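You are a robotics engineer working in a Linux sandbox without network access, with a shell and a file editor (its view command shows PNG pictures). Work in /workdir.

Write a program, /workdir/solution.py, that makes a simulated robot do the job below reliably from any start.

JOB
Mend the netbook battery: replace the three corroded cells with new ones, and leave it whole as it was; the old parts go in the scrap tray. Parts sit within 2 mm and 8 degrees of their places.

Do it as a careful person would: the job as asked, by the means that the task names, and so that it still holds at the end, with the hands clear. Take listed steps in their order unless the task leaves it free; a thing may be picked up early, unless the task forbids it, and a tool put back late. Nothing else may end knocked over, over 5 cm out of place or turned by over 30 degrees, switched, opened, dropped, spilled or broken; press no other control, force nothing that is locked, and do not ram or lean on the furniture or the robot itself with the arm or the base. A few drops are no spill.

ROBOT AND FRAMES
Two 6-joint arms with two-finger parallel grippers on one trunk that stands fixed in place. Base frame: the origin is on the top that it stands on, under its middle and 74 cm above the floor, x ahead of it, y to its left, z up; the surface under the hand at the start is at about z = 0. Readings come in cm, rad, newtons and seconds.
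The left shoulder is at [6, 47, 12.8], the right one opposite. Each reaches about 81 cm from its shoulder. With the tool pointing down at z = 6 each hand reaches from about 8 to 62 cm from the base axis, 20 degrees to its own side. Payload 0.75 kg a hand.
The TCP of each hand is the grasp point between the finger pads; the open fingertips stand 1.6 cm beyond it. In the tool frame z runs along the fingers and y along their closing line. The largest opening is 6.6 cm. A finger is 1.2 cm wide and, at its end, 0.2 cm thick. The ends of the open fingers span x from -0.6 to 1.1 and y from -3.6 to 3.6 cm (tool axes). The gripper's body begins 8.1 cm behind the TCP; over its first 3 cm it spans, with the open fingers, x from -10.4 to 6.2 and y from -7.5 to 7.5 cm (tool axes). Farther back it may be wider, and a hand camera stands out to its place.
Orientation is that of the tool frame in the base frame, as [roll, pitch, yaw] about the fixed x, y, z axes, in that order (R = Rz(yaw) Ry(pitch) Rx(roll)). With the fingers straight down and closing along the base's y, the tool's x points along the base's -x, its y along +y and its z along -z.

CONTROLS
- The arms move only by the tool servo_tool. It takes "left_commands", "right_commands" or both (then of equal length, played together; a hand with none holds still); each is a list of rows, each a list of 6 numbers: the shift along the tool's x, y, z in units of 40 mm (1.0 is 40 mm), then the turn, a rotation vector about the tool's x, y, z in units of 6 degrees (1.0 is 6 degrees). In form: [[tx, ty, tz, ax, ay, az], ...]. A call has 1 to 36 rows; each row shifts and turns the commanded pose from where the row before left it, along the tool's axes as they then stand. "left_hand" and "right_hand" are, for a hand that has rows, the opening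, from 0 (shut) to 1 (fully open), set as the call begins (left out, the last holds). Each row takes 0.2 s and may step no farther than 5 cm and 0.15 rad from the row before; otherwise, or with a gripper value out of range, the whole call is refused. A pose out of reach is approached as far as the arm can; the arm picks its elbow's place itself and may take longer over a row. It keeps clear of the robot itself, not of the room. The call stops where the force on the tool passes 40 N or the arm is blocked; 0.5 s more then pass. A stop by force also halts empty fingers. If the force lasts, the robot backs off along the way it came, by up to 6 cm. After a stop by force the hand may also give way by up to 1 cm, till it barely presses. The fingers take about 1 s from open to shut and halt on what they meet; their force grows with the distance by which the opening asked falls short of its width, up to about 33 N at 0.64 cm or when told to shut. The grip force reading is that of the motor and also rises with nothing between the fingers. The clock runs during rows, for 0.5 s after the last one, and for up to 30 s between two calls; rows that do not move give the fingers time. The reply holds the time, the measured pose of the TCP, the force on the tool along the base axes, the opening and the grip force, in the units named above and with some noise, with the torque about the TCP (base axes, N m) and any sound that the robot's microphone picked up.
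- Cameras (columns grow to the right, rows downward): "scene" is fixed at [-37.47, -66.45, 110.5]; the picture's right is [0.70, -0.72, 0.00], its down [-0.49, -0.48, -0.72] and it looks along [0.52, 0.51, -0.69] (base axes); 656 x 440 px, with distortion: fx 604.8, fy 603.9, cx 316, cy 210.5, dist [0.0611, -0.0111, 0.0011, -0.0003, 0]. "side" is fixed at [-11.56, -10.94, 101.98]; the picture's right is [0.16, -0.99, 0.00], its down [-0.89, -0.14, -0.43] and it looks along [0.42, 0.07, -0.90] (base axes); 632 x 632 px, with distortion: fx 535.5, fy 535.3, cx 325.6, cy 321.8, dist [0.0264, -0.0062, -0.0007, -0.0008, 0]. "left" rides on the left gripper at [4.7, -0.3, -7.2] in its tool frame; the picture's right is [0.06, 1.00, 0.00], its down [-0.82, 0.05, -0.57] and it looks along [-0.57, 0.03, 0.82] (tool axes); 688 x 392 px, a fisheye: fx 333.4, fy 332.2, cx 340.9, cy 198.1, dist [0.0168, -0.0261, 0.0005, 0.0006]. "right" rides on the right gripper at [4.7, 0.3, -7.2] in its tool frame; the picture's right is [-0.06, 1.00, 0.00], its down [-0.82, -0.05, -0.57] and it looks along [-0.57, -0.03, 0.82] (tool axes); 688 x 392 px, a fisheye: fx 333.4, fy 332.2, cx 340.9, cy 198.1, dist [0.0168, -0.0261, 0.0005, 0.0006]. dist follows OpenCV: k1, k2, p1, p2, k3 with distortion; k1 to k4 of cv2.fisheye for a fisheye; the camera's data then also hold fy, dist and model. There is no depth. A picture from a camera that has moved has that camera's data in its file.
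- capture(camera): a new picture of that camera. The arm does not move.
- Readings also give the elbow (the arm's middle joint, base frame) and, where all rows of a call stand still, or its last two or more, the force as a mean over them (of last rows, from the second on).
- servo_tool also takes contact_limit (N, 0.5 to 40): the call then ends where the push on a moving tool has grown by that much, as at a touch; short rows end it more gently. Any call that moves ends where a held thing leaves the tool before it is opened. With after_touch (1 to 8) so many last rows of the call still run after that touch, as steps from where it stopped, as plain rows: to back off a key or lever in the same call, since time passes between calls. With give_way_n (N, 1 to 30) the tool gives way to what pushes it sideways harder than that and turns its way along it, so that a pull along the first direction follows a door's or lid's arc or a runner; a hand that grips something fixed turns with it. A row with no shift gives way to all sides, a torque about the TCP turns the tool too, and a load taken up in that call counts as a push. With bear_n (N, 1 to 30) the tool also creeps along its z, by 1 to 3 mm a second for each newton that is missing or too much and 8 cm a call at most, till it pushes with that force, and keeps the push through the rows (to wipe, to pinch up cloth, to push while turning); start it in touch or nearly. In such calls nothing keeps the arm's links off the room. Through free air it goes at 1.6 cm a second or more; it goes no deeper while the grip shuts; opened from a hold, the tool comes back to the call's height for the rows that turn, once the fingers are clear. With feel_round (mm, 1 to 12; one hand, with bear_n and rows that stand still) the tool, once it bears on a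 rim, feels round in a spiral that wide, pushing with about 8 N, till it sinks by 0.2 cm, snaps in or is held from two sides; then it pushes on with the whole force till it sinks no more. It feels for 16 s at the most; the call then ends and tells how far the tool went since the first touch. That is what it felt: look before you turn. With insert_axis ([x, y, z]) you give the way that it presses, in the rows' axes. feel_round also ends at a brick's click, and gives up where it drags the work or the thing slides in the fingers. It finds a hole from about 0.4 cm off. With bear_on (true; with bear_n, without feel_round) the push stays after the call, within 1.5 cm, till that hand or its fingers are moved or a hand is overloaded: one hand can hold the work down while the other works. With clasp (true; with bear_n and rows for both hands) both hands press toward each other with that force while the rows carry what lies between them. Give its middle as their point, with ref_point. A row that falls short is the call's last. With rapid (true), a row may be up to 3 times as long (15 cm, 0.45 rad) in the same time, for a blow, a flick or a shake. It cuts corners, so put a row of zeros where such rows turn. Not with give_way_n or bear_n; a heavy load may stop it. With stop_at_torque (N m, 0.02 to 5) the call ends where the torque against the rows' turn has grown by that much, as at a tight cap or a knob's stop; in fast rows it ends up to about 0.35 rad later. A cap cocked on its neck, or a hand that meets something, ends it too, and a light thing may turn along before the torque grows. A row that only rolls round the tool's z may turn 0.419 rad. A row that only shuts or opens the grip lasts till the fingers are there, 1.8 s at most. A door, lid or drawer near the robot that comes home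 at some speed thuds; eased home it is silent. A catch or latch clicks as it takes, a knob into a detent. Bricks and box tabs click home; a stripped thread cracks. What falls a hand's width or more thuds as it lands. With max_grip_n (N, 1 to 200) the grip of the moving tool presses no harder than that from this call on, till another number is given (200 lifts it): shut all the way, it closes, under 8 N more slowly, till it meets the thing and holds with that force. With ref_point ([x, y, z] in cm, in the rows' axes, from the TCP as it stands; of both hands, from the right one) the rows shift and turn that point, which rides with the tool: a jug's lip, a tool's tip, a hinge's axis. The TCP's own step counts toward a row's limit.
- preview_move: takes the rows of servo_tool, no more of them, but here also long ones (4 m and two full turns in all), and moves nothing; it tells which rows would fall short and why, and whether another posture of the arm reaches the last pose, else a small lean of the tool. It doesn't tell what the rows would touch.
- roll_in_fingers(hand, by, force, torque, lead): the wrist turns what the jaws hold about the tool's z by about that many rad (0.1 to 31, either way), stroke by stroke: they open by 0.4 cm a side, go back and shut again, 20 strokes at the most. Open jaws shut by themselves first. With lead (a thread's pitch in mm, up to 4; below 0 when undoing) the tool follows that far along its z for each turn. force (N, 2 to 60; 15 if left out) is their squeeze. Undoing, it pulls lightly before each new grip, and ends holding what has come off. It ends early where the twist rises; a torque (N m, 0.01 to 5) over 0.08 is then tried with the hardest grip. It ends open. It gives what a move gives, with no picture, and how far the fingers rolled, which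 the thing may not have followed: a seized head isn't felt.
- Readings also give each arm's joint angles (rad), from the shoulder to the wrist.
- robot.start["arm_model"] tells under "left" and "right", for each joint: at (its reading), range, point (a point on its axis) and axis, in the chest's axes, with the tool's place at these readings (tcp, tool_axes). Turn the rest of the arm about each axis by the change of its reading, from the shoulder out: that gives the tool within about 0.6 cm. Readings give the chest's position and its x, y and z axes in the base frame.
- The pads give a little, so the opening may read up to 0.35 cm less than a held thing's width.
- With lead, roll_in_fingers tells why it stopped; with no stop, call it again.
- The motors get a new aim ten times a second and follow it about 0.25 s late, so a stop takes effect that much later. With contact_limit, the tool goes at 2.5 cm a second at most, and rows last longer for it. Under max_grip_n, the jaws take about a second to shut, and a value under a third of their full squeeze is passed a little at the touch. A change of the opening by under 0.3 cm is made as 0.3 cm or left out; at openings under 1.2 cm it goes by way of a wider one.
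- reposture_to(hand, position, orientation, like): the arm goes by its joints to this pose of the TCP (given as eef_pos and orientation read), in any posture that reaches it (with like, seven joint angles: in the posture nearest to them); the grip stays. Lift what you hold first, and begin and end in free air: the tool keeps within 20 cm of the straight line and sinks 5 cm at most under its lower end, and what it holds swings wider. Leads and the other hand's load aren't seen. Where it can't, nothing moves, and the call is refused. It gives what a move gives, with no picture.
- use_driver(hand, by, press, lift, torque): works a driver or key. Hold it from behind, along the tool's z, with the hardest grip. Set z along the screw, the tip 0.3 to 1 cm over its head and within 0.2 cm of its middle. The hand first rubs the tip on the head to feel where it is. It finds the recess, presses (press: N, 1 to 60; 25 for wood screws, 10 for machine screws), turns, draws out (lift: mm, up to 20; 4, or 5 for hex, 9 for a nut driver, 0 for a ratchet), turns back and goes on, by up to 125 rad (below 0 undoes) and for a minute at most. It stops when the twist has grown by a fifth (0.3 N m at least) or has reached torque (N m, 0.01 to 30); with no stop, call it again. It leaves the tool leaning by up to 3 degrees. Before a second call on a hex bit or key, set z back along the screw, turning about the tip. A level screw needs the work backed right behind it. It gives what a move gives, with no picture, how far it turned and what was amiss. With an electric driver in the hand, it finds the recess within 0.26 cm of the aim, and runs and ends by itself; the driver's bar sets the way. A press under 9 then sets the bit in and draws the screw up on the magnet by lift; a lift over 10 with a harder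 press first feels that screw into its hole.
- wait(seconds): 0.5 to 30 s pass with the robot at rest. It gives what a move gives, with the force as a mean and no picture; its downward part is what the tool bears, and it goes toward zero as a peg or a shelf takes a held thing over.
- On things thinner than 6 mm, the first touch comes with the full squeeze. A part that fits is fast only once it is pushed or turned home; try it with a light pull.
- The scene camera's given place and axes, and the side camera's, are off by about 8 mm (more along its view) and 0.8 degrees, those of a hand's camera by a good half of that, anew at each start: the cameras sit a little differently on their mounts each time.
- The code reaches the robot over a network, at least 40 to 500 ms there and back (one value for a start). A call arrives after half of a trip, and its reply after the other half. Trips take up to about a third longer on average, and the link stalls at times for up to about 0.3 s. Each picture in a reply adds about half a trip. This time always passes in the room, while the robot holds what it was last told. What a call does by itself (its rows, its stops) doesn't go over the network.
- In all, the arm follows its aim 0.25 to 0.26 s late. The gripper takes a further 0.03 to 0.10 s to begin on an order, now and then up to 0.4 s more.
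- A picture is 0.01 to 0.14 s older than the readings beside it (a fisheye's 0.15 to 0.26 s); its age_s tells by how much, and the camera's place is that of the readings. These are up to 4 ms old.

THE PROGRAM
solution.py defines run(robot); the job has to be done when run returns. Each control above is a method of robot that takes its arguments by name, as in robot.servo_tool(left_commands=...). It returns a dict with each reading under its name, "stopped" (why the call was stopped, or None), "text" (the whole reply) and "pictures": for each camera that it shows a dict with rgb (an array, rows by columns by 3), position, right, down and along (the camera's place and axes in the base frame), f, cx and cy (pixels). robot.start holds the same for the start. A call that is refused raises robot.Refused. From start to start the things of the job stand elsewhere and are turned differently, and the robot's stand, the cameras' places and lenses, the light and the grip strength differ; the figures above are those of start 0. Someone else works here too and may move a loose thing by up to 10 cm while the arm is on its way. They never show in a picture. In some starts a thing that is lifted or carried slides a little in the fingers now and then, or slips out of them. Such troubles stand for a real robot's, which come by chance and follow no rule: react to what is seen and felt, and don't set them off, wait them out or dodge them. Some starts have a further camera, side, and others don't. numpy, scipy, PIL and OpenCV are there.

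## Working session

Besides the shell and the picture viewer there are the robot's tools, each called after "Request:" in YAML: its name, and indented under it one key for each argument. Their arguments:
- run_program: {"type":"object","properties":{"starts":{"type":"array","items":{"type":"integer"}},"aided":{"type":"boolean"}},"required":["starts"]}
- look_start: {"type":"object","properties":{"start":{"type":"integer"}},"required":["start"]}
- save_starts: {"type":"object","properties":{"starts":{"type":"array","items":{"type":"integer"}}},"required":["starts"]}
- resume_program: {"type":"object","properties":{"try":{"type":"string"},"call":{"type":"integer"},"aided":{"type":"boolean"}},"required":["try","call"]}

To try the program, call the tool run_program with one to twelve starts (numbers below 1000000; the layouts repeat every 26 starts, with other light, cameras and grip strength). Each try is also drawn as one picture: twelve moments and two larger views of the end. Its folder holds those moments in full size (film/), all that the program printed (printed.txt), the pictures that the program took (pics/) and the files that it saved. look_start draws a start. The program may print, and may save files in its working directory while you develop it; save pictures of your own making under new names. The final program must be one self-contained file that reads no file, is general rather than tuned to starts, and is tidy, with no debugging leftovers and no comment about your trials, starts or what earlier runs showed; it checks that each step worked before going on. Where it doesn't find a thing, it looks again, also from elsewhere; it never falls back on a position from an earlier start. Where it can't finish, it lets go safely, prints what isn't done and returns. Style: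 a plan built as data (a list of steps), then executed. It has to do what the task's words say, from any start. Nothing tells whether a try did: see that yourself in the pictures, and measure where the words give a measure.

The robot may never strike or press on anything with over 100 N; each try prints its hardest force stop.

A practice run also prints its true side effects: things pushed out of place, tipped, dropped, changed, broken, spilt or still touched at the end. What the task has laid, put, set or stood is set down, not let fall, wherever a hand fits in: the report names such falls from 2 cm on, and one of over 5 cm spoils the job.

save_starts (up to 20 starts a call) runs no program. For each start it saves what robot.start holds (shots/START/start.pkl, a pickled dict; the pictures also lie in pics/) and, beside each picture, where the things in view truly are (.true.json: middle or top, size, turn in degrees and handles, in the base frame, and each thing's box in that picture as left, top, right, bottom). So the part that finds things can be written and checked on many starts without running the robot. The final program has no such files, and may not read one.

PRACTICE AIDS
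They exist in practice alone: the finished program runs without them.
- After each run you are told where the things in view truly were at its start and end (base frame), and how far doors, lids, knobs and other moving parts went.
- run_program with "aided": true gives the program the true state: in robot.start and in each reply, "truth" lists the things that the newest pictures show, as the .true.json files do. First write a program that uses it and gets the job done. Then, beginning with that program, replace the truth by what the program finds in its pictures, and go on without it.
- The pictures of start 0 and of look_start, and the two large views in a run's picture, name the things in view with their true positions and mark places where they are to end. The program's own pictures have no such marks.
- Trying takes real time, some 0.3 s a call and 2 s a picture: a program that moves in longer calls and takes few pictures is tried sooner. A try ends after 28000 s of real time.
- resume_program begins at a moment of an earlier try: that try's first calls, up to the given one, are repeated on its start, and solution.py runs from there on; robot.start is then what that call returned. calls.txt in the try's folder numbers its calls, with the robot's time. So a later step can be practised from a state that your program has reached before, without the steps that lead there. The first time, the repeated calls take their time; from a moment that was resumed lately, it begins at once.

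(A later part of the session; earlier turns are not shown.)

```bash
cd /workdir; wc -l src/*.py; cat src/70_job.py
```

```text
   13 src/00_head.py
   74 src/10_geometry.py
  287 src/20_vision.py
   33 src/25_hand.py
   92 src/30_models.py
  310 src/40_arm.py
  205 src/50_table.py
  451 src/60_worker.py
  397 src/70_job.py
 1862 total
# ---------------------------------------------------------------- the job

HELPER_REST = grasp((28, -34, 22))
# Viewpoints in the battery's frame, whose x points towards the right arm.
CALIBRATION = [grasp((6, 0, 14), 180, 20), grasp((0, -4, 14), 90, 5), grasp((-8, 0, 7)), grasp((9, 0, 6), 180)]
END_VIEW = grasp((9.5, 0, 9), 180)
EAR = np.array([11.95, 0.0, 0.85])
EAR_PRESSES = [grasp(EAR, yaw, lean, spin)
               for lean in (44, 39) for yaw in (0, 8, -8, 16, -16, -24) for spin in (90, -90)]
HELPER_VIEWS = [grasp((12, 0, 14), -35, 45, -35), grasp((12, 0, 13), 8, 48, -45), grasp((13, 0, 12), 0, 50, 55)]
PULL_GRIP = grasp((10.0, 0, LID.pinch), 180, 20)
FINGERS_OUTSIDE = np.array([(x, side * y, z) for x, y, z in ((-0.1, 1.4, 1.45), (1.0, 1.4, 1.45), (-0.3, 1.7, 0.4),
                                                             (1.2, 1.7, 0.4), (-0.5, 2.0, -0.6), (1.5, 2.0, -0.6),
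                                                             (0.4, 2.4, -2), (0.4, 5.6, -4.3), (-10.4, 2.5, -8))
                            for side in (-1, 1)])


def seat_view(x):
    return grasp((x - 0.5, 0, 7), 180, 20)


def cell_seat(index, pole=1):
    return flat(SEAT_X[index], 0, 90 - 90 * pole, SEAT_Z)


class Job(Worker):
    """The steps of the repair. Each may be begun anew after trouble, and checks its result."""

    # ------------------------------------------------------------ getting ready

    def clear_helper(self):
        helper = self.helper
        if apply(helper.pose, TIP)[2] < 8:
            helper.move(raised(helper.pose, 1.5), cm=0.4, rest=0, free=False)
            helper.move(helper.pose @ shift(z=-8), rest=0)
        helper.unstretch()
        above = at_height(helper.pose, 18)
        route = [above, HELPER_REST] if helper.reaches(above) else [HELPER_REST]
        if apart(helper.pose, HELPER_REST) > 3 and not helper.move(*route):
            raise Trouble("the right hand does not get out of the way")

    def calibrate(self, arm, views, place, known):
        """Finds an arm's errors from its pictures of the battery; returns the battery's place."""
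        pairs = [(view, face(fit, place)) for view in views for fit in sightings(view, PACK, rough=True)[:1]]
        before = arm.body
        for first in range(len(pairs) - 2):
            found, misfit = arm.calibrate(pairs[first:], place if known else flat(*pairs[-1][1].place[:2, 3],
                                          yaw_of(pairs[-1][1].place)), known)
            if misfit < 2.0:
                return found
        arm.body = before
        raise Trouble("the pictures of the battery do not agree")

    def survey(self):
        """Maps the table, calibrates the left arm on the battery, and finds the tray and the new cells."""
        arm = self.arm
        self.clear_helper()
        views = []
        for target in SWEEP:
            self.go(target, opening=FULL_OPENING)
            views.append(self.look())
        arm.fit_camera(views)
        self.table = Table(views)
        fits = [fit for view in views for fit in sightings(view, PACK, rough=True)]
        if not fits:
            raise Trouble("the battery is not to be found")
        best = face(max(fits, key=lambda fit: fit.count), flat(0, 0, -90)).place
        self.case = Thing(PACK, flat(*best[:2, 3], yaw_of(best)))
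        close = []
        for viewpoint in CALIBRATION:
            self.travel(self.vantage(self.case.place @ viewpoint))
            close.append(self.look())
        self.case.put(self.calibrate(arm, views + close, self.case.place, False), None)
        for view in views:
            arm.place(view)
        self.table = Table(views)
        self.lid, self.board = (Thing(kind, self.case.place @ seat, self.case)
                                for kind, seat in ((LID, LID_SEAT), (BOARD, BOARD_SEAT)))
        self.old = [Thing(OLD_CELL, self.case.place @ cell_seat(i), self.case) for i in range(3)]
        self.things = [self.case, self.lid, self.board] + self.old
        self.tray, = self.collect(TRAY, 1, views)
        self.new = self.collect(NEW_CELL, 3, views)

    def collect(self, kind, count, views):
        """So many things of a kind, from these pictures or else from new ones."""
        found = []
        for fit in sorted((fit for view in views for fit in sightings(view, kind)),
                          key=lambda fit: -fit.share * fit.in_view / (0.1 + fit.sd[:2].max())):
            if len(found) < count and all(apart(fit.place, thing.place) > 1.6 for thing in found):
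                found.append(Thing(kind, levelled(fit.place)))
        self.things += found
        while len(found) < count:
            found.append(Thing(kind, raised(self.case.place, kind.rest_z)))
            self.find(found[-1])
            self.things.append(found[-1])
        return found

    # ------------------------------------------------------------ opening

    def hold_case_down(self):
        """Calibrates the right arm on the battery, then presses its shut fingers on the case's ear."""
        helper, case = self.helper, self.case

        def merit(target):
            room = min(helper.body.room(helper.body.solve(raised(case.place @ target, z))) for z in (0, 6))
            return 12 * min(room, 0.25) + min(self.clearance(case.place @ target), 2.0)

        press = max(EAR_PRESSES, key=merit)
        views = []
        for viewpoint in HELPER_VIEWS + [raised(press, 6)]:
            if helper.reaches(case.place @ viewpoint):
                if not helper.move(case.place @ viewpoint, opening=FULL_OPENING):
                    raise Trouble("the right hand does not get to the battery")
                views.append(helper.look())
        if not views:
            raise Trouble("the battery is out of the right hand's reach")
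        helper.fit_camera(views)
        press = self.calibrate(helper, views, case.place, True) @ press
        if not (helper.move(raised(press, 4), opening=0) and helper.settle(raised(press, 0.5))
                and helper.move(raised(press, 0.05), cm=0.2, free=False) and helper.push(-14 * Z, 4)):
            raise Trouble("the right hand does not get to the case's ear")
        if not -0.8 < helper.error(press)[2] < 0.35:
            raise Trouble("the right fingers missed the case's ear")

    def pull_lid(self):
        """Pulls harder and harder till the lid pops or comes away, and holds the case down to match."""
        arm, helper = self.arm, self.helper
        start, ear_z = arm.pose, helper.pose[2, 3]
        for _ in range(12):
            pulling = arm.push(3.5 * Z)
            if pulling and not self.has_heard("pop") and helper.reading("contact_force")[2] < 24:
                pulling = helper.push(-3 * Z)
            came_away = arm.pose[2, 3] > start[2, 3] + 1.1 and abs(helper.pose[2, 3] - ear_z) < 0.3
            if self.has_heard("pop") or came_away:
                return
            if not pulling:
                break
        self.go(start, cm=0.3, free=False)
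        raise Trouble("the lid does not come off")

    def take_lid_off(self):
        case, lid = self.case, self.lid
        if lid.inside is case:
            self.watch(case, END_VIEW)
            self.travel(self.vantage(case.place @ grasp((-10, 0, 8), 180, 10)))
            self.hold_case_down()
            self.watch(case, at_height(PULL_GRIP, 6.5))
            self.close_on(lid, PULL_GRIP, case)
            start = self.arm.pose
            self.pull_lid()
            lid.put(self.arm.pose @ inv(start) @ lid.place, None)
            self.have(lid)
            self.go(raised(start, 1.2), self.over(start), cm=0.4, free=False)
            self.clear_helper()
            self.look()
            self.park()
        elif lid.touches(case):
            self.take(lid, lambda: self.long_grip(lid, LID_SEAT, 3.0))
            self.park()

    def lift_board_out(self):
        if self.board.touches(self.case):
            self.watch(self.case, END_VIEW)
            self.take(self.board, lambda: grasp((0, 0, BOARD.pinch), 180))
            self.park()

    # ------------------------------------------------------------ the cells

    def tray_place(self):
        """Where the held cell can be set down lowest in the tray, and with the most room left for the others."""
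        others = [cell.offset for cell in self.old if cell.inside is self.tray]
        body = [(x, y, z) for x in np.linspace(-3.25, 3.25, 7) for y, z in ((-0.9, 0), (0, -0.9), (0.9, 0))]
        points = np.r_[apply(inv(self.hold), FINGERS_OUTSIDE), body]
        centres = np.array([(x, y, TRAY_FLOOR + CELL_RADIUS) for x in np.arange(-3, 3.1, 0.5)
                            for y in np.arange(-3.5, 3.6, 0.5)])
        options = []
        for yaw in range(0, 360, 10):
            for roll in (0, -15, 15, -30, 30, -45, 45):
                R = turn(Z, yaw) @ turn(X, roll)
                P = centres[:, None] + points @ R.T
                ground = np.where((np.abs(P[..., :2]) < (4.4, 5.4)).all(-1), TRAY_FLOOR, 2.6)
                for other in others:
                    ground = np.maximum(ground, 2.2 * (box_gap(other, OLD_CELL.half, P) < 0.35))
                lift = np.maximum((ground - P[..., 2]).max(1), 0)
                cost = 10 * lift + 0.02 * abs(roll) + 0.03 * abs(wrap(yaw, 90)) + 0.5 * abs(R[1, 0])
                cost += 0.2 * np.abs(centres @ R[:, 0]) - 0.2 * np.abs(centres @ turn(Z, yaw)[:, 1])
                options += [(cost[i], R, centres[i] + lift[i] * Z) for i in np.argsort(cost)[:40]]
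        for _, R, centre in sorted(options, key=lambda option: option[0]):
            goal = self.tray.place @ pose(R, centre)
            target = goal @ inv(self.hold)
            above = at_height(target, HOVER_Z)
            if (norm(apply(above, WRIST) - self.arm.body.shoulder) < WRIST_REACH and self.clearance(target) > 0.5
                    and self.arm.reaches(target, above, margin=0.05)):
                return goal
        raise Trouble("the scrap tray is out of reach")

    def unseen_in_tray(self):
        """Looks into the tray; tells how many more cells should lie in it than cover its red floor."""
        tray, view = self.tray, self.watch_from_above(self.tray)
        floor = grid_points(box(4.8, 5.8, 0)[:, :2], TRAY_FLOOR + CELL_RADIUS)
        uv = view.project(apply(inv(view.T) @ tray.place, floor))
        r, g, b = np.moveaxis(view.sample(uv), -1, 0)
        covered = broad(((g - b > 0.15 * r) | (g > 0.8 * r)) & view.sees(uv), 0.8).sum() * GRID ** 2
        return sum(cell.inside is tray for cell in self.old) - covered / CELL_AREA

    def scrap(self, index):
        cell, tray = self.old[index], self.tray
        if cell.inside is tray:
            return
        if cell.inside is self.case:
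            self.watch(self.case, END_VIEW)
        self.take(cell, lambda: self.cell_grip(cell, None, (20, 0) if cell.inside else (20, 0, 28, -28)))
        self.rise(extra=0.8)  # the way to the tray leads over the case's dividers
        for most_above in (0.6, 0.6, 1.9):
            self.travel(raised(self.over(self.tray_place() @ inv(self.hold)), 0.5))
            view = self.look()
            if not (self.refit(tray, view) or self.refit(tray, view, just_seen=True)):
                self.find(tray)
            goal = self.tray_place()
            self.travel(self.over(goal @ inv(self.hold)))
            self.settle(raised(goal @ inv(self.hold), 2.2), within=0.25)
            if self.lower(goal, (1.0, 1.0, most_above, 12)):
                break
        else:
            raise Trouble("the corroded cell does not get down into the tray")
        self.let_go(tray)
        if self.unseen_in_tray() > 0.75:
            self.lose(cell)
            raise Trouble("the corroded cell does not lie in the tray")

    def read_poles(self):
        """Reads from the marks on the case's floor which way round each cell belongs."""
        poles = []
        for x in SEAT_X:
            view = self.watch(self.case, seat_view(x))
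            marks = [apply(inv(view.T) @ self.case.place @ shift(x + side * MARK_X, 0, FLOOR_Z),
                           patch(0.2, 0.1) @ (X, Y)) for side in (1, -1)]
            red = [np.mean(view.sample(view.project(mark)) @ (1, -1, 0)) for mark in marks]
            if max(red) < 25 or min(red) > max(red) / 2:
                raise Trouble("the pole marks cannot be read")
            poles.append(1 if red[0] > red[1] else -1)
        self.poles = poles

    def cell_grip(self, cell, seat, leans):
        """The grip on a cell that leaves the hand the most room, there and at its seat."""
        options = []
        for yaw in (0, 180):
            for rank, lean in enumerate(leans):
                for side_lean in (0,) if cell.inside else (0, -15, 15):
                    grip = grasp((0, 0, cell.kind.pinch), yaw, lean)
                    targets = [cell.place @ pose(turn(X, side_lean)) @ grip]
                    targets += [] if seat is None else [self.case.place @ seat @ grip]
                    if self.arm.reaches(*targets, *map(self.over, targets), margin=0.15):
                        cost = 0.5 * rank + 0.06 * abs(side_lean) + self.awkwardness(*targets)
                        options.append((cost + 0.3 * targets[-1][1, 0], inv(cell.place) @ targets[0]))
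        if not options:
            raise Trouble(f"a {cell.kind.name} is out of reach")
        return min(options, key=lambda option: option[0])[1]

    def check_seated(self, thing, seat, tolerance):
        """Looks whether a thing that was let go lies in its seat."""
        thing.put(self.case.place @ seat, self.case)
        view = self.watch(self.case, seat_view(seat[0, 3]))
        fit = fit_near(view, thing.kind.model, thing.place, spread(0.5, (1, 6, 4)), (0.8, 0.5, 0.7, 4))
        if not (sound(fit) and (misplacement(fit.place, thing.place) < tolerance).all()):
            self.lose(thing)
            raise Trouble(f"the {thing.kind.name} does not lie in its seat")

    def fit_cell(self, index):
        seat, tolerance = cell_seat(index, self.poles[index]), (0.4, 0.3, 0.3, 6)
        goal = self.case.place @ seat
        cell = min((cell for cell in self.new if cell.inside is None), key=lambda cell: apart(cell.place, goal))
        self.watch(self.case, END_VIEW)
        self.take(cell, lambda: self.cell_grip(cell, seat, (0, 20, -15, 28, -28)))
        self.seat(seat, 2.5, tolerance)
        self.check_seated(cell, seat, tolerance)

    # ------------------------------------------------------------ closing

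    def long_grip(self, thing, seat, x):
        """A grip on the board or the lid, x from its middle towards the camera."""
        options = []
        for end in (1, -1):
            for lean in (0, 20):
                grip = grasp((end * x, 0, thing.kind.pinch), 90 + 90 * end, lean)
                targets = [thing.place @ grip, self.case.place @ seat @ grip]
                if self.arm.reaches(*targets, *map(self.over, targets), margin=0.15):
                    options.append((0.02 * lean - end + self.awkwardness(*targets), grip))
        if not options:
            raise Trouble(f"the {thing.kind.name} is out of reach")
        return min(options, key=lambda option: option[0])[1]

    def put_board_back(self):
        tolerance = (0.3, 0.25, 0.25, 2)
        self.watch(self.case, END_VIEW)
        self.take(self.board, lambda: self.long_grip(self.board, BOARD_SEAT, 0.0))
        self.seat(BOARD_SEAT, 0.7, tolerance)
        self.check_seated(self.board, BOARD_SEAT, tolerance)

    def put_lid_on(self):
        if not self.lid.touches(self.case):
            self.watch(self.case, END_VIEW)
        self.take(self.lid, lambda: self.long_grip(self.lid, LID_SEAT, 3.0))
        self.seat(LID_SEAT, 0.9, (0.3, 0.25, 0.5, 2))

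    def press_lid(self):
        """Presses harder and harder till the lid clicks, which it may have done as it was put on."""
        arm, case = self.arm, self.case
        self.watch(case, END_VIEW)
        for x in (0.0, 7.0, -7.0):
            top = case.place @ grasp((x, 0, 3.45), 180)
            self.travel(raised(top, 1.5), opening=0)
            self.settle(raised(top, 0.6))
            self.go(top, cm=0.2, free=False)
            for _ in range(11):
                if not arm.push(-4 * Z) or self.has_heard(*CLICKS):
                    break
            self.go(raised(top, 1.0), cm=0.3, free=False)
            if self.has_heard(*CLICKS):
                return
        raise Trouble("the lid does not click")

    def inspect(self):
        """Looks whether the battery is whole and the corroded cells still lie in the tray."""
        self.watch(self.case, END_VIEW)
        if self.unseen_in_tray() > 0.75:
            raise Trouble("the tray does not show three cells")

    def withdraw(self):
        self.rise()
        self.travel(SWEEP[0], opening=FULL_OPENING)

    # ------------------------------------------------------------ after trouble

    def free_hands(self):
        """Gets both hands empty and clear of the parts."""
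        arm = self.arm
        self.check_hold()
        if self.held is None and arm.reading("grip_force") > 5:
            arm.grip(arm.opening + 0.37, rows=3)
        self.rise()
        self.clear_helper()
        if self.held:
            self.park()

    def recover(self):
        """Frees the hands and finds what has got lost."""
        self.free_hands()
        if self.lost:
            if self.lost.kind is OLD_CELL and self.unseen_in_tray() < -0.5:
                self.lost.put(self.lost.place, self.tray)
            else:
                self.find(self.lost)
            self.lost = None

    def give_up(self):
        self.free_hands()
        self.withdraw()


PLAN = [
    ("look over the table", Job.survey),
    ("take the lid off", Job.take_lid_off),
    ("lift the board out", Job.lift_board_out),
    *[(f"put corroded cell {i + 1} in the scrap tray", Job.scrap, i) for i in range(3)],
    ("read the pole marks", Job.read_poles),
    *[(f"lay new cell {i + 1} in, red end to plus", Job.fit_cell, i) for i in range(3)],
    ("put the board back", Job.put_board_back),
    ("put the lid on", Job.put_lid_on),
    ("press the lid till it clicks", Job.press_lid),
    ("look the work over", Job.inspect),
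    ("take the hands away", Job.withdraw),
]
ATTEMPTS = 6


def attempt(job, title, action, *arguments):
    """Does one step, anew after trouble; tells whether it worked."""
    for tried in range(ATTEMPTS):
        try:
            if tried:
                job.recover()
            action(job, *arguments)
            return True
        except (Trouble, ValueError) as trouble:
            print(f"{title}: {trouble}")
    return False


def run(robot):
    job = Job(robot)
    for done, step in enumerate(PLAN):
        if not attempt(job, *step):
            attempt(job, "let go", Job.give_up)
            print("Not done:", "; ".join(title for title, *_ in PLAN[done:]))
            return
    print("The battery is mended.")
```

```bash
cd /workdir; cat src/60_worker.py
```

```text
# ---------------------------------------------------------------- handling things

CARRY_Z, HOVER_Z = 4.0, 6.0  # heights of a carried thing's underside and of empty fingertips on the way
HAND = np.array([(x, side * y, z) for x, y, z in ((-10.4, 2.5, -8), (-10.4, 2.5, -12), (6.2, 2.5, -7), (3, 7, -8),
                                                  (-3, 7, -8), (0, 4, -22), (-4, 0, -22), (4, 0, -22))
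                 for side in (-1, 1)])
HUBS = [(22, 22), (26, 32), (18, 14), (32, 14), (32, 26), (28, 42), (22, 6)]
SWEEP = [grasp((26, y, 23), 90, lean) for y, lean in ((30, 0), (40, 0), (20, 0), (14, 10), (9, 22), (4, 35), (2, 45))]
NEAR = spread((0.5, 0.5, 0.12), (0.4, 0.3, 4))  # how well a thing's pose is known once it has been found
ASKEW = spread((0.5, 0.5, 0.4), (4, 6, 4))  # the same for a thing that lies on another
JUST_SEEN = spread((0.04, 0.2, 0.08), (0.3, 0.3, 1.5))
HELD = spread((0.6, 0.08, 0.4), (0.7, 8, 1.5))  # how far a thing may sit from where the fingers took it
GRIP_FORCE, MOST_LEAN = 30, 33
CLICKS = ("click", "snap")
CELL_OPENING = 2.05  # fingers that open wider beside a cell wedge between the case's walls


def at_height(T, z):
    """The tool pose with its fingertips at this height."""
    return raised(T, z - apply(T, TIP)[2])


def tilted(T, axis, degrees):
    """The tool pose turned about its fingertips."""
    return T @ shift(*TIP) @ pose(turn(axis, degrees)) @ shift(*-TIP)


def corners(boxes):
    return np.array([(x, y, z) for b in boxes for x in b[:, 0] for y in b[:, 1] for z in b[:, 2]])


def misplacement(place, goal):
    """How far a thing is from its goal: in cm along it, across it and above it, and its slope in degrees."""
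    T = inv(goal) @ place
    return np.r_[np.abs(T[:2, 3]), T[2, 3], abs(slope_of(T))]


class Thing:
    """A part and where it is; it goes along with the case or the tray while it lies in one."""

    def __init__(self, kind, place, inside=None):
        self.kind = kind
        self.put(place, inside)

    def put(self, place, inside):
        self.inside, self.offset = inside, inv(inside.place) @ place if inside else place

    def seen_at(self, place, askew, inside):
        """Notes a measured pose: it is level unless the thing lies askew, and a cell's roll does not count."""
        if not askew:
            place = levelled(place)
        self.put(unrolled(place) if self.kind.boxes is CELL_BOXES else place, inside)

    @property
    def place(self):
        return self.inside.place @ self.offset if self.inside else self.offset

    @property
    def height(self):
        return self.place[2, 3] - self.kind.rest_z

    @property
    def spine(self):
        return apply(self.place, self.kind.spine)

    def touches(self, other):
        """Whether this thing lies in, on or against the other."""
        return box_gap(other.place, other.kind.half, self.spine).min() < self.kind.half[1] + 0.3


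class Worker:
    """Finds, takes, carries and sets down things with the left hand."""

    def __init__(self, robot):
        readings, self.sounds = dict(robot.start), []
        self.arm, self.helper = (Arm(robot, readings, self.sounds, side) for side in ("left", "right"))
        self.arm.other, self.helper.other = self.helper, self.arm
        self.table = Table()
        self.things, self.case, self.poles = [], None, ()
        self.held, self.hold = None, None  # the thing in the fingers and its pose in the tool frame
        self.hold_seen, self.lost = False, None

    def has_heard(self, *words):
        """Whether one of these sounds has come since a thing was last gripped."""
        return any(word in sound for word in words for sound in self.sounds)

    def lose(self, thing):
        """Notes that a thing is not where it should be and has to be looked for."""
        thing.put(levelled(raised(thing.place, -thing.height)), None)
        self.lost = thing

    def check_hold(self):
        thing = self.held
        if thing and self.arm.opening < thing.kind.width - 0.5:
            thing.put(self.arm.pose @ self.hold, None)
            self.lose(thing)
            self.held = None
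            raise Trouble(f"the {thing.kind.name} slipped out of the fingers")

    # ------------------------------------------------------------ moving

    def clearance(self, *poses):
        """How far the hand stays from tall things at these poses."""
        points = HAND if self.held is None else np.r_[HAND, apply(self.hold, corners(self.held.kind.boxes))]
        return min(map_values(self.table.from_tall, apply(T, points)).min() for T in poses)

    def roominess(self, *poses):
        """The clearance at these poses as far as it matters; none where they are out of reach."""
        return min(self.clearance(*poses), 2.5) if self.arm.reaches(*poses, margin=0.15) else -np.inf

    def awkwardness(self, *poses):
        """A cost for too little room at these poses, and for the stops that the arm has met near the first."""
        stops = sum(apart(stop, poses[0]) < 7 and norm(to_twist(inv(stop) @ poses[0])[3:]) < 0.2
                    for stop in self.arm.stops)
        return 3 * stops - 2 * min(self.clearance(*poses), 2.5)

    def go(self, *targets, **options):
        """Moves through the targets; where the arm is stopped, it backs off."""
        start = self.arm.pose
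        if not self.arm.move(*targets, **options):
            self.check_hold()
            here = self.arm.pose
            back = to_twist(inv(here) @ start)
            self.arm.play([here @ from_twist(back * min(1.0, 4 / norm(back[:3])))])
            raise Trouble("the arm was stopped on its way")

    def settle(self, target, **options):
        if not self.arm.settle(target, **options):
            self.check_hold()
            raise Trouble("the arm was stopped")

    def route_room(self, route):
        path = [self.arm.q]
        try:
            for target in route:
                path += self.arm.body.path(path[-1], target, 3.0, 12.0)
        except Trouble:
            return -np.inf
        if min(map(self.arm.body.room, path[1:])) < 0:
            return -np.inf
        return self.clearance(*(self.arm.body.forward(q)[0] for q in path))

    def travel(self, target, **options):
        """Goes to a pose above the parts, by a detour where the straight way passes something tall."""
        self.rise(slack=0.8)
        start = self.arm.pose
        needed = min(2.0, self.clearance(start, target)) - 0.5
        z = max(apply(T, TIP)[2] for T in (start, target))
        best = [target]
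        room = self.route_room(best)
        for hub in sorted(HUBS, key=lambda hub: norm(hub - start[:2, 3]) + norm(hub - target[:2, 3])):
            if room >= needed:
                break
            route = [pose(T[:3, :3], np.r_[hub, z] - T[:3, :3] @ TIP) for T in (start, target)] + [target]
            room, best = max((room, best), (self.route_room(route), route), key=lambda option: option[0])
        self.go(*best, cm=2.2 if self.held else 3.0, **options)

    def over(self, target):
        """The pose above this one at which the hand, with what it holds, clears all the parts."""
        if self.held is None:
            return at_height(target, HOVER_Z)
        return raised(target, CARRY_Z - apply(target @ self.hold, corners(self.held.kind.boxes))[:, 2].min())

    def rise(self, extra=0.0, slack=0.0):
        """Takes the fingertips straight up; at the end of the arm's reach the hand tilts a little on the way."""
        target = raised(self.over(self.arm.pose), extra)
        if target[2, 3] > self.arm.pose[2, 3] + slack:
            options = (tilted(target, axis, angle) for angle in (0, 4, 8, 16) for axis in (X, -X, Y, -Y, Z, -Z))
            self.go(next((T for T in options if self.arm.reaches(T, margin=0.02)), target), cm=0.8)

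    # ------------------------------------------------------------ looking

    def model(self, thing):
        if thing.kind is LID and thing.touches(self.case):
            return lid_label  # the lid's dark outline would merge with the case's
        if thing.kind is not CASE:
            return thing.kind.model
        contents = [b + part.offset[:3, 3] for part in self.things if part.inside is thing for b in part.kind.boxes]
        return case_model(contents, self.poles)

    def look(self):
        """A new picture; a held thing is measured in it and then blanked out."""
        view = self.arm.look()
        if apart(self.helper.pose, view.tool) < 12:
            view = view.without(inv(view.T) @ self.helper.pose, SHUT_FINGERS)
        if self.held is None:
            return view
        kind = self.held.kind
        self.check_hold()
        prior = inv(self.arm.mount) @ self.hold
        start = search_pose(view, prior, kind.model, {0: (1.2, 0.1), 2: (0.7, 0.1), 4: (0.25, 0.025)})
        fit = fit_pose(view, prior, kind.model, HELD, start)
        self.hold_seen = sound(fit, 0.3)
        if self.hold_seen:
            self.hold = self.arm.mount @ fit.T
        self.held.put(view.tool @ self.hold, None)
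        return view.without(inv(self.arm.mount) @ self.hold, kind.boxes)

    def refit(self, thing, view, just_seen=False):
        """Measures a thing anew; tells whether the picture shows it about where it was.

        Of a thing just seen, the sides will do."""
        askew = thing.kind.width and thing.height > 0.25
        if just_seen:
            fit = fit_near(view, self.model(thing), thing.place, JUST_SEEN, (0, 0.4, 0, 2))
        elif askew:
            fit = fit_near(view, self.model(thing), thing.place, ASKEW)
        else:
            fit = fit_near(view, self.model(thing), levelled(raised(thing.place, -thing.height)), NEAR)
        found = sound(fit, 0.3, 10) if just_seen else sound(fit)
        if found:
            thing.seen_at(fit.place, askew, thing.inside)
        return found

    def unclaimed(self, fit, thing, view):
        """Whether most of a fit keeps clear, in this picture, of the other things that have the same shape."""
        eye = view.T[:3, 3]
        others = [other.spine for other in self.things if other is not thing and other.kind.boxes is thing.kind.boxes]
        rays, spine = unit(np.reshape(others, (-1, 3)) - eye), apply(fit.place, thing.kind.spine) - eye
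        return np.median(norm(np.cross(spine[:, None], rays), axis=-1).min(1, initial=np.inf)) > 0.8

    def recognise(self, thing, view):
        """Looks for a thing all over this picture; tells whether it is there."""
        for rough in (False, True) if thing.kind.width else (False,):
            fits = sightings(view, thing.kind, self.model(thing), rough)
            fits = [fit for fit in fits if self.unclaimed(fit, thing, view)]
            if fits:
                fit = min(fits, key=lambda fit: apart(fit.place, thing.place))
                thing.seen_at((fit if thing.kind.period == 360 else face(fit, thing.place)).place, rough, None)
                return True
        return False

    def vantage(self, target):
        """This pose, or where there is no room for it, one that looks at the same spot more from the side."""
        tip = apply(target, TIP)
        spot = shift(*tip[:2])
        for angle in (0, 12, 24, 36):
            for axis in (X, -X, Y, -Y):
                T = at_height(spot @ pose(turn(axis, angle)) @ inv(spot) @ target, tip[2])
                if self.arm.reaches(T, margin=0.12) and self.clearance(T) > 1.0:
                    return T
        return target if self.arm.reaches(target, margin=0.02) else self.lookout(target)

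    def lookout(self, place, back=6, z=18):
        """A pose from which the camera looks down on this place from well above."""
        for nearer in (0, 8, 16):
            for lean in (0, 15, -15, 30, 45):
                target = grasp((place[0, 3] - nearer, place[1, 3] + 0.42 * lean - back, z), 90, lean)
                if self.roominess(target) > 1.5:
                    return target
        return SWEEP[0]

    def find(self, thing):
        """Looks for a thing from above its last place, and then all over the table."""
        stations = [(2, 9)] * (thing is self.lost and thing.kind is not LID) + [(6, 18), (13, 18), (-1, 18)]
        for target in [self.lookout(thing.place, *station) for station in stations] + SWEEP:
            if self.held is None or self.clearance(target) > 1.5:
                self.travel(target, opening=None if self.held else FULL_OPENING)
                if self.recognise(thing, self.look()):
                    return
        raise Trouble(f"the {thing.kind.name} is not to be found")

    def watch(self, thing, viewpoint, opening=FULL_OPENING):
        """Measures a thing from a viewpoint given in its own frame, following it if it has moved; returns the view."""
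        for _ in range(5):
            before = thing.place
            if self.held:
                self.travel(before @ viewpoint)
            else:
                self.travel(self.vantage(before @ viewpoint), opening=opening)
            view = self.look()
            if not self.refit(thing, view):
                self.find(thing)
            elif apart(thing.place, before) < 0.6:
                return view
        raise Trouble(f"the {thing.kind.name} cannot be measured")

    def watch_from_above(self, thing):
        return self.watch(thing, inv(thing.place) @ self.lookout(thing.place))

    # ------------------------------------------------------------ taking

    def make_room(self, thing, grip):
        """Nudges aside a loose neighbour that leaves no room for a finger; tells whether there was one."""
        half, across = thing.kind.half[1], thing.place[:3, 1]
        loose = [other for other in self.things if not other.inside and other.kind in (LID, TRAY, NEW_CELL, OLD_CELL)]
        for along, other, side in product((0, -1.2, 1.2), loose, (across, -across)):
            top = at_height(thing.place @ shift(along) @ grip, thing.place[2, 3] + thing.kind.top)
            tip = apply(top, TIP)
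            gap, nearer = box_gap(other.place, other.kind.half, [tip, tip + 0.5 * side])
            needed = half + 1.15 + 2.5 * max(-top[:3, 2] @ side, 0)
            if nearer + 0.3 < gap < needed - 0.3 * abs(along):
                start = shift(*min(gap - 0.45, half + 0.3) * side) @ top
                low = at_height(top, min(tip[2], other.place[2, 3] + other.kind.top) - 0.35)
                self.settle(raised(start, 1.2), opening=0)
                self.go(raised(start, 0.35), shift(*(needed + 0.7) * side) @ low, cm=0.25, free=False)
                other.put(shift(*(needed + 0.7 - gap) * side) @ other.place, None)
                self.watch_from_above(other)
                return True
        return False

    def draw_aside(self, cell):
        """Draws a cell that lies between the open fingers to the side where the table has more room."""
        room, across = self.table.room_for(cell, self.things), cell.place[:3, 1]
        side = max((across, -across), key=lambda side: map_values(room, cell.place[:3, 3] + 2.2 * side))
        start = raised(self.arm.pose, 0.25)
        self.go(raised(start, 0.5), cm=0.25, free=False)
        self.settle(start)
        self.go(shift(*1.4 * side) @ start, cm=0.25, free=False)
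        cell.put(shift(*side) @ cell.place, None)

    def close_on(self, thing, grip, measured):
        """Sinks from above to a grip given in the thing's frame; measured is the thing that the camera goes by."""
        kind = thing.kind
        above = kind.top - kind.pinch + 0.5
        self.settle(thing.place @ raised(grip, above), opening=kind.width + (1.0 if kind is LID else 0.7))
        if not self.refit(measured, self.look(), just_seen=True):
            raise Trouble(f"the {measured.kind.name} is not where it was")
        target = thing.place @ grip
        self.settle(thing.place @ raised(grip, above - 0.2))
        if kind.boxes is CELL_BOXES and thing.touches(self.case):
            self.go(at_height(target, max(apply(target, TIP)[2] + 0.5, self.case.height + 1.22)), cm=0.6, free=False)
            self.arm.grip(CELL_OPENING)
        self.go(target, cm=0.6, free=False)
        if self.arm.error(target)[2] < -0.25:
            self.arm.push(-2.5 * Z, 3)
        if self.arm.error(target)[2] < -0.35:
            self.arm.stops.append(target)
            if kind.boxes is CELL_BOXES and not thing.inside and apply(self.arm.pose, TIP)[2] < 1.5:
                self.draw_aside(thing)
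            raise Trouble(f"the fingers do not get down beside the {kind.name}")
        self.sounds.clear()
        if abs(self.arm.grip(0, max_grip_n=GRIP_FORCE) - (kind.width - 0.12)) > 0.25:
            raise Trouble(f"the fingers missed the {kind.name}")

    def have(self, thing):
        """Notes that the fingers hold this thing, which they have squared and centred."""
        T = inv(self.arm.pose) @ thing.place
        x = unit(T[:3, 0] * (1, 0, 1))
        y = Y * np.sign(T[1, 1])
        self.held, self.hold = thing, pose(np.c_[x, y, np.cross(x, y)], T[:3, 3] * (1, 0, 1))
        thing.put(thing.place, None)
        if thing.kind is LID:
            self.case.kind = CASE

    def lift(self):
        """Lifts the held thing. A cell that is wedged in the case and brings it along is first pressed down flat."""
        thing, case, start = self.held, self.case, self.arm.pose
        case_on_thing = inv(thing.place) @ case.place
        may_stick = (thing.kind.boxes is CELL_BOXES and thing.height > 0.5
                     and box_gap(case.place, (8.0, 0.0), thing.place[:3, 3]) < 0.7)
        for force in (15, 25, 0):
            self.rise()
            view = self.look()
            fit = may_stick and fit_near(view, self.model(case), thing.place @ case_on_thing, ASKEW)
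            if not (fit and fit.share > 0.8 and fit.count > 20 and apply(fit.place, CASE.spine)[:, 2].min() > 0.8):
                return
            self.go(start, cm=0.4, free=False)
            self.arm.push(-force * Z, 6)
        self.lose(self.let_go(None))
        raise Trouble(f"the {thing.kind.name} sticks in the case")

    def take(self, thing, choose_grip):
        """Picks a thing up; choose_grip gives the tool's pose in its frame once it is known where it lies."""
        measured = self.case if thing.inside is self.case else thing
        for _ in range(4):
            before, grip = thing.place, choose_grip()
            viewpoint = inv(measured.place) @ self.over(before @ grip)
            self.watch(measured, viewpoint, thing.kind.width + 3)
            if apart(thing.place, before) < 1.0 and not self.make_room(thing, grip):
                break
        self.close_on(thing, grip, measured)
        self.have(thing)
        self.lift()

    # ------------------------------------------------------------ setting down

    def tool_for(self, goal):
        """The tool's pose that has the held thing at this goal, but leans no more than the hand has room for."""
        T = goal @ inv(self.hold)
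        lean = slope_of(T)
        return tilted(T, Y, np.clip(lean, -MOST_LEAN, MOST_LEAN) - lean)

    def lower(self, goal, tolerance, short=-0.1):
        """Lets the held thing down till it is that short of its goal; tells whether it got there, or else lifts it."""
        self.go(raised(self.tool_for(goal), short), cm=0.3, free=False)
        self.look()
        if self.has_heard(*CLICKS) or (misplacement(self.held.place, raised(goal, max(short, 0))) < tolerance).all():
            return True
        self.rise()
        return False

    def let_go(self, inside):
        """Opens the fingers a little and lifts them off."""
        thing, self.held = self.held, None
        thing.put(levelled(self.arm.pose @ self.hold), inside)
        if thing.kind is LID and inside:
            self.case.kind = PACK
        self.arm.grip(CELL_OPENING if thing.kind is NEW_CELL else thing.kind.width + 0.55, rows=3)
        self.rise()
        return thing

    def park(self):
        """Sets the held thing down on a bare part of the table."""
        thing = self.held
        for _ in range(4):
            for goal in self.table.free_places(thing, self.things):
                target = self.tool_for(goal)
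                if self.arm.reaches(target, self.over(target), margin=0.25) and self.clearance(target) > 2.5:
                    break
            else:
                break
            self.travel(self.over(target))
            self.look()
            self.go(raised(self.tool_for(goal), 0.8), cm=1.0)
            if self.lower(goal, (1.0, 1.0, 0.3, 1.0 + 15 / thing.kind.half[0])):
                self.let_go(None)
                return self.refit(thing, self.look())
            self.table.bare &= box_gap(goal, thing.kind.half, self.table.points) > 0
        raise Trouble(f"there is no room for the {thing.kind.name}")

    def seat(self, seat, entry, tolerance):
        """Puts the held thing in its seat in the case, whose guides begin entry above the seat."""
        thing, case = self.held, self.case
        for _ in range(3):
            if not np.allclose(self.tool_for(seat), seat @ inv(self.hold)):
                raise Trouble(f"the {thing.kind.name} has swung round in the fingers")
            # The held thing hides its seat, so the case is first measured from beside its end.
            hand = inv(case.place) @ self.over(case.place @ seat @ inv(self.hold))
            end = seat[0, 3] if thing.kind is NEW_CELL else 9.0 * np.sign(hand[0, 0])
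            side = 4.2 if thing.kind is NEW_CELL else 3.9 + thing.kind.half[1]
            asides = [shift(end - apply(hand, TIP)[0], y, 1.0) @ hand for y in (-side, side)]
            self.watch(case, max(asides, key=lambda T: self.roominess(case.place @ T)))
            self.travel(case.place @ hand)
            above = max(entry + 0.6, thing.kind.rest_z + 3.0 - seat[2, 3] if thing.kind is LID else 0)
            self.settle(raised(case.place @ seat @ inv(self.hold), above))
            view = self.look()
            if not self.hold_seen:
                raise Trouble(f"the {thing.kind.name} cannot be measured in the fingers")
            if thing.kind is not LID and not self.refit(case, view, just_seen=True):
                raise Trouble("the case is not where it was")
            target = raised(case.place @ seat @ inv(self.hold), entry)
            self.settle(raised(target, 0.4))
            if not (self.arm.line_up(raised(target, -0.1), self.hold[:3, 3]) and self.arm.sink(target[2, 3] - 0.4)):
                self.check_hold()
                raise Trouble("the arm was stopped")
            short = max(0.05, 0.8 - apply(seat @ inv(self.hold), TIP)[2])
            if self.lower(case.place @ seat, tolerance, short):
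                return self.let_go(case)
        raise Trouble(f"the {thing.kind.name} does not go into its seat")
```

```bash
cd /workdir; cat src/40_arm.py; ls runs/075_start200023/ runs/075_start200023/film; ls runs/075_start200023/pics | sed -n 1,60p
```

```text
# ---------------------------------------------------------------- arms

JOINTS = [0, 1, 3, 4, 5, 6]  # the third entry of a joint list is not a joint on these arms
DOWN = np.diag([-1.0, 1.0, -1.0])
FULL_OPENING = 6.6
UPPER_ARM, WALL_GAP = 30.0, 7.8  # its length, and how far its top may swing out beside the shoulder
STRETCHED, WRIST_REACH = 0.3, 59.8  # the elbow's angle when all but straight, and the wrist's distance then
STIFFNESS = np.array([65.0, 260.0, 230.0, 18.0, 55.0, 15.0])  # N m per rad


class Trouble(Exception):
    """A step did not work."""


def grasp(point, yaw=0.0, lean=0.0, spin=0.0):
    """The tool pose that has the fingertips' middle at this point and the wrist leaning towards yaw.

    The camera stands out towards yaw + 180 degrees, unless spin turns the tool about its own axis."""
    R = turn(Z, yaw) @ turn(Y, lean) @ turn(Z, spin) @ DOWN
    return pose(R, np.asarray(point, float) - R @ TIP)


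class Chain:
    """An arm's kinematics."""

    def __init__(self, model, chest):
        self.zero, self.range, points, axes = (np.array(model[k], float)[JOINTS]
                                               for k in ("at", "range", "point", "axis"))
        self.points, self.axes = points + chest, unit(axes)
        self.tool = pose(Rotation.from_matrix(np.transpose(model["tool_axes"])).as_matrix(), model["tcp"] + chest)
        self.shoulder = self.points[1]
        self.roll_sign = np.sign(self.axes[5] @ self.tool[:3, 2])

    def forward(self, q):
        """The tool's pose, the Jacobian, and a point on each joint's axis."""
        turns = Rotation.from_rotvec(self.axes * (q - self.zero)[:, None]).as_matrix()
        T, axes, points = np.eye(4), [], []
        for R, axis, point in zip(turns, self.axes, self.points):
            axes.append(T[:3, :3] @ axis)
            points.append(apply(T, point))
            T = T @ pose(R, point - R @ point)
        T = T @ self.tool
        return T, np.vstack([np.cross(axes, T[:3, 3] - points).T, np.transpose(axes)]), np.array(points)

    def corrected(self, errors):
        """This chain with an offset in each joint and a twist at the tool."""
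        chain = copy.copy(self)
        chain.zero, chain.tool = self.zero - errors[:6], self.tool @ from_twist(errors[6:12])
        return chain

    def solve(self, target, q=None):
        """Joint angles for a tool pose, near q or else with the elbow up; None if there are none."""
        fresh = q is None
        if fresh:
            out = target[:3, 3] - 20 * target[:3, 2] - self.shoulder
            q = np.array([self.axes[0, 2] * np.arctan2(out[1], out[0]), 0.2, 1.7, 0.0, 1.2, 0.0])
            q[5] = self.roll_sign * np.radians(yaw_of(inv(self.forward(q)[0]) @ target))
        for _ in range(30):
            T, J, _ = self.forward(q)
            error = np.r_[target[:3, 3] - T[:3, 3], Rotation.from_matrix(target[:3, :3] @ T[:3, :3].T).as_rotvec()]
            if np.abs(error).max() < 1e-4:
                return np.r_[q[:5], wrap(q[5], 2 * np.pi)] if fresh else q
            step = np.linalg.lstsq(J, error, rcond=None)[0]
            q = q + step / max(1.0, np.abs(step).max() / 0.4)
        return None

    def room(self, q):
        """How far these angles stay from the joints' ends, a stretched elbow, a straight wrist and the side wall."""
        if q is None:
            return -np.inf
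        swing = UPPER_ARM * np.sin(q[1]) * np.sin(self.axes[0, 2] * q[0]) * np.sign(self.shoulder[1])
        return min((q - self.range[:, 0]).min(), (self.range[:, 1] - q).min(), q[2] - STRETCHED,
                   q[4] - 0.15, (WALL_GAP - swing) / 8)

    def path(self, q, target, cm, degrees):
        """Joint angles along a straight line to the target, with the wrist rolling the way it can."""
        end = self.solve(target)
        if self.room(end) < 0.01:
            raise Trouble("a pose is out of reach")
        first, last = (self.forward(np.r_[a[:5], 0.0])[0] for a in (q, end))
        start = self.forward(q)[0]
        swing = Rotation.from_matrix(first[:3, :3].T @ last[:3, :3]).as_rotvec()
        roll = self.roll_sign * (end[5] - q[5])
        angle = np.degrees(norm(swing + roll * Z))
        count = int(max(norm(target[:3, 3] - start[:3, 3]) / cm, angle / degrees)) + 1
        path = []
        for t in np.arange(1, count + 1) / count:
            R = first[:3, :3] @ Rotation.from_rotvec(t * swing).as_matrix()
            R = R @ turn(Z, np.degrees(self.roll_sign * q[5] + t * roll))
            q_next = self.solve(pose(R, (1 - t) * start[:3, 3] + t * target[:3, 3]), path[-1] if path else q)
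            if q_next is None:
                raise Trouble("the way to a pose is out of reach")
            path.append(q_next)
        return path


class Arm:
    """One arm and its camera.

    motors is the chain as the readings give it, body the chain as it truly is. A running estimate of
    each joint's sag and friction lets a move land on its target."""

    def __init__(self, robot, readings, sounds, side):
        self.robot, self.readings, self.sounds, self.side = robot, readings, sounds, side
        self.motors = self.body = Chain(readings["arm_model"][side], np.array(readings["chest position"]))
        self.aim = self.read_pose
        self.lag = np.c_[np.zeros(6), [2, 12, 9, 3, 4, 3]] * 1e-3
        self.lag_cov = np.tile(np.diag([6e-3, 1.5e-3]) ** 2, (6, 1, 1))
        view = View(readings["pictures"][side])
        self.gain = view.balance()
        self.stated_mount = self.mount = inv(self.read_pose) @ view.T
        self.mount_readings, self.stops, self.other = [], [], None

    def reading(self, name):
        return np.array(self.readings[f"{self.side}_{name}"], float)

    @property
    def read_pose(self):
        return pose(Rotation.from_euler("xyz", self.reading("orientation")).as_matrix(), self.reading("eef_pos"))

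    def angles(self, read_pose):
        q = self.reading("joint angles")[JOINTS]
        solved = self.motors.solve(read_pose, q)
        return q if solved is None else solved

    @property
    def q(self):
        return self.angles(self.read_pose)

    @property
    def pose(self):
        return self.body.forward(self.q)[0]

    @property
    def opening(self):
        return float(self.reading("opening"))

    def listen(self, reply):
        self.sounds += [text for text in reply.get("text", "").splitlines() if text.startswith("heard")]
        return reply

    def reaches(self, *targets, margin=0.08):
        return all(self.body.room(self.body.solve(target)) > margin for target in targets)

    def order(self, control, **arguments):
        """Calls a control that moves the arm; tells whether the move was made in full."""
        try:
            reply = control(**arguments)
        except self.robot.Refused as refusal:
            self.aim = self.read_pose
            raise Trouble(f"a move was refused: {refusal}")
        self.readings.update(self.listen(reply))
        if reply["stopped"]:
            self.other.aim = self.other.read_pose  # a stop lets both hands go slack
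        if reply["stopped"] or "out of reach" in reply["text"]:
            self.stops.append(self.pose)
            self.aim = self.read_pose
            return False
        return True

    def play(self, aims, opening=None, **options):
        """Leads the commanded pose through these poses; tells whether all rows were played."""
        if opening is not None:
            options[self.side + "_hand"] = float(np.clip(opening / FULL_OPENING, 0, 1))
        rows = []
        for aim in aims:
            twist = to_twist(inv(self.aim) @ aim)
            parts = int(max(norm(twist[:3]) / 4.8, norm(twist[3:]) / 0.145)) + 1
            for i in range(parts):
                back = Rotation.from_rotvec(-twist[3:] * i / parts)
                row = np.r_[back.apply(twist[:3]) / 4, np.degrees(twist[3:]) / 6] / parts
                rows.append(np.round(row, 7).tolist())
            self.aim = aim
        return all(self.order(self.robot.servo_tool, **{self.side + "_commands": rows[i:i + 36]}, **options)
                   for i in range(0, len(rows), 36))

    def unstretch(self):
        """Bends a stretched elbow by the joints, and again if it has given way to the wrong side."""
        for _ in range(10):
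            q = self.reading("joint angles")[JOINTS]
            if q[2] > STRETCHED:
                return
            q += (0, -0.45, 0.8, 0, -0.35, 0)
            self.play([self.read_pose])
            self.aim = self.motors.forward(q)[0]
            self.order(self.robot.reposture_to, hand=self.side, position=self.aim[:3, 3].tolist(),
                       orientation=Rotation.from_matrix(self.aim[:3, :3]).as_euler("xyz").tolist(),
                       like=np.insert(q, 2, 0.0).tolist())
        raise Trouble(f"the {self.side} elbow does not bend")

    def move(self, *targets, cm=3.0, degrees=7.0, rest=2, free=True, **options):
        """Moves along straight lines through the targets; free says that nothing is touched on the way."""
        path, aims, sense = [self.q], [], np.zeros(6)
        for target in targets:
            path += self.body.path(path[-1], target, cm, degrees)
        for before, q in zip(path, path[1:]):
            sense = np.clip(sense + (q - before) / 0.002, -1, 1)
            aimed = q + self.lag[:, 0] + sense * self.lag[:, 1]
            aims.append(self.motors.forward(aimed)[0])
        whole = self.play(aims + aims[-1:] * rest, **options)
        if whole and free:
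            self.learn(aimed - self.q, sense, min(norm(path[-1] - path[0]), 1.0))
        return whole

    def settle(self, target, within=0.15, **options):
        """Moves to a target near by, and once or twice more if it lands off it."""
        for _ in range(3):
            if not self.move(target, cm=1.0, **options):
                return False
            if norm(self.error(target)[:3]) < within:
                break
        return True

    def line_up(self, target, point):
        """Turns the wrist till the shoulder alone can lower a point on the tool on to its place at the target.

        The joints stick and slip, so a small correction is made as a hop away and back."""
        hopped = np.zeros(3, bool)
        for _ in range(10):
            q, aimed = self.q, self.angles(self.aim)
            T, J, _ = self.body.forward(q)
            J[:3] += np.cross(J[3:].T, T[:3, :3] @ point).T
            step = np.linalg.solve(J[np.ix_([0, 1, 2, 5], [1, 3, 4, 5])], self.error(target, point)[[0, 1, 2, 5]])[1:]
            off = np.abs(step) > (0.002, 0.002, 0.005)
            if not off.any():
                break
            first = q[3:] + step + self.lag[3:, 0] - 0.5 * self.lag[3:, 1]
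            aimed[3:] = np.where(off, np.where(hopped, aimed[3:] + 0.7 * step, first), aimed[3:])
            hopped |= off
            away = aimed + 0.02 * np.r_[0, 0, 0, off]
            if not self.play([self.motors.forward(a)[0] for a in (away, away, aimed, aimed)]):
                return False
        return True

    def sink(self, z):
        """Lowers the TCP to this height on the shoulder alone; the other joints stay stuck and keep it in line."""
        q, aimed = self.q, self.angles(self.aim)
        T, J, _ = self.body.forward(q)
        step = (z - T[2, 3]) / J[2, 1]
        change = (q[1] + step + self.lag[1, 0] + np.sign(step) * self.lag[1, 1] - aimed[1]) * np.eye(6)[1]
        return self.play([self.motors.forward(aimed + t * change)[0] for t in (0.25, 0.5, 0.75, 1, 1)])

    def error(self, target, point=TIP):
        """The shift of a point on the tool, and the turn, that are missing to the target."""
        T = self.pose
        return np.r_[apply(target, point) - apply(T, point), to_twist(target @ inv(T))[3:]]

    def learn(self, lag, sense, travel):
        for j in range(6):
            cov = self.lag_cov[j] + np.diag([0.7e-3 + 8e-3 * travel, 0.5e-3 * travel]) ** 2
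            h = np.array([1.0, sense[j]])
            noise = 2.5e-3 + (1 - abs(sense[j])) * self.lag[j, 1]
            gain = cov @ h / (h @ cov @ h + noise ** 2)
            self.lag[j] += gain * np.clip(lag[j] - h @ self.lag[j], -0.02, 0.02)
            self.lag[j, 1] = np.clip(self.lag[j, 1], 1e-3, 25e-3)
            self.lag_cov[j] = cov - np.outer(gain, h @ cov)

    def push(self, force, rows=2):
        """Shifts the commanded pose by what makes the soft joints push with that much more force."""
        q = self.q
        step = self.body.forward(q)[1][:3].T @ force / 100 / STIFFNESS
        aimed = self.angles(self.aim)
        return self.play([self.motors.forward(aimed + step * (i + 1) / rows)[0] for i in range(rows)])

    def grip(self, opening, rows=1, **options):
        self.play([self.aim] * rows, opening, **options)
        return self.opening

    def look(self):
        view = View(self.listen(self.robot.capture(camera=self.side))["pictures"][self.side])
        # The arm may have crept on since its last reading; the camera's stated pose tells where to.
        self.mount_readings.append(to_twist(inv(self.read_pose @ self.stated_mount) @ view.T))
        usual = self.stated_mount @ from_twist(np.median(self.mount_readings, axis=0))
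        view.q, view.opening = self.angles(view.T @ inv(usual)), self.opening
        self.place(view)
        self.gain = view.balance(self.gain)
        return view

    def place(self, view):
        """Gives a picture the camera's pose, and the fingers' outline, as they are now known."""
        view.tool = self.body.forward(view.q)[0]
        view.T = view.tool @ self.mount
        view.hidden = finger_mask(view, self.mount, view.opening)

    def fit_camera(self, views):
        """Finds how the camera sits on the hand from the clearest of these pictures of the open fingers."""
        for view in views:
            view.hidden = np.zeros_like(view.hidden)
        mount, share = max((fit_mount(view, self.stated_mount) for view in views), key=lambda fit: fit[1])
        if share < 0.6:
            raise Trouble(f"the {self.side} camera does not show its fingers")
        self.mount = mount
        for view in views:
            self.place(view)

    def calibrate(self, sightings, place, known):
        """Finds the arm's errors from (view, fit) pairs of one thing that lies flat at about this place.

        Returns the thing's place and how badly the pairs agree, in standard deviations."""
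        scale = np.r_[np.radians([1, 1, 1, 3, 3, 3]), spread(0.1, 0.3), np.array([1, 1, 2]) * (0.1 if known else 5)]
        weights = [np.linalg.cholesky(inv(fit.cov + np.diag(spread(0.03, 0.08) ** 2))).T for _, fit in sightings]

        def misfit(x):
            body, back = self.motors.corrected(x * scale), inv(place @ flat(*(x * scale)[12:]))
            return np.concatenate([x] + [w @ to_twist(back @ body.forward(view.q)[0] @ self.mount @ fit.T)
                                         for w, (view, fit) in zip(weights, sightings)])

        x = least_squares(misfit, np.zeros(15)).x
        self.body = self.motors.corrected(x * scale)
        return place @ flat(*(x * scale)[12:]), np.sqrt(np.mean(misfit(x)[15:] ** 2))
runs/075_start200023/:
calls.txt
film
film.png
log.pkl
notes.txt
pics
printed.txt
solution.py

runs/075_start200023/film:
00_0s.png
01_29s.png
02_67s.png
03_89s.png
04_111s.png
05_145s.png
06_201s.png
07_254s.png
08_325s.png
09_404s.png
10_526s.png
11_629s.png
000_left.json
000_left.png
000_right.json
000_right.png
000_scene.json
000_scene.png
000_side.json
000_side.png
004_left.json
004_left.png
006_left.json
006_left.png
008_left.json
008_left.png
011_left.json
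011_left.png
013_left.json
013_left.png
015_left.json
015_left.png
017_left.json
017_left.png
020_left.json
020_left.png
022_left.json
022_left.png
025_left.json
025_left.png
028_left.json
028_left.png
031_left.json
031_left.png
035_right.json
035_right.png
039_right.json
039_right.png
042_right.json
042_right.png
044_right.json
044_right.png
054_left.json
054_left.png
058_left.json
058_left.png
080_left.json
080_left.png
084_left.json
084_left.png
091_left.json
091_left.png
095_left.json
095_left.png
100_left.json
100_left.png
104_left.json
104_left.png
107_left.json
107_left.png
111_left.json
111_left.png
```

```bash
cd /workdir; cat dev/pics.py | head -40; python3 dev/pics.py 075_start200023:46,64,67,73,76,80 0.8
```

```text
"""pics.py run:call,... [scale] [crop] [cols]"""
import sys,pickle,cv2,numpy as np
def get(run,calls):
    out={}
    with open(f'/workdir/runs/{run}/log.pkl','rb') as f:
        for i in range(max(calls)+1):
            n,kw,r=pickle.load(f)
            if i in calls: out[i]=cv2.imdecode(list(r['pictures'].values())[0]['rgb'],1)[...,::-1]
    return [out[c] for c in calls]
s=float(sys.argv[2]) if len(sys.argv)>2 else 1
ims=[]
for part in sys.argv[1].split('+'):
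    run,calls=part.split(':'); calls=[int(c) for c in calls.split(',')]
    for c,im in zip(calls,get(run,calls)):
        im=cv2.resize(im,(688,392))
        if len(sys.argv)>3: x0,y0,x1,y1=map(int,sys.argv[3].split(',')); im=im[y0:y1,x0:x1]
        im=cv2.resize(im,None,fx=s,fy=s,interpolation=cv2.INTER_CUBIC).copy(); cv2.putText(im,f'{run[-3:]}:{c}',(3,12),0,0.45,(0,255,255),1); ims.append(im)
cols=int(sys.argv[4]) if len(sys.argv)>4 else len(ims); ims+=[ims[0]*0]*(-len(ims)%cols)
cv2.imwrite('/workdir/view/a.png',np.vstack([np.hstack(ims[i:i+cols]) for i in range(0,len(ims),cols)]))
```

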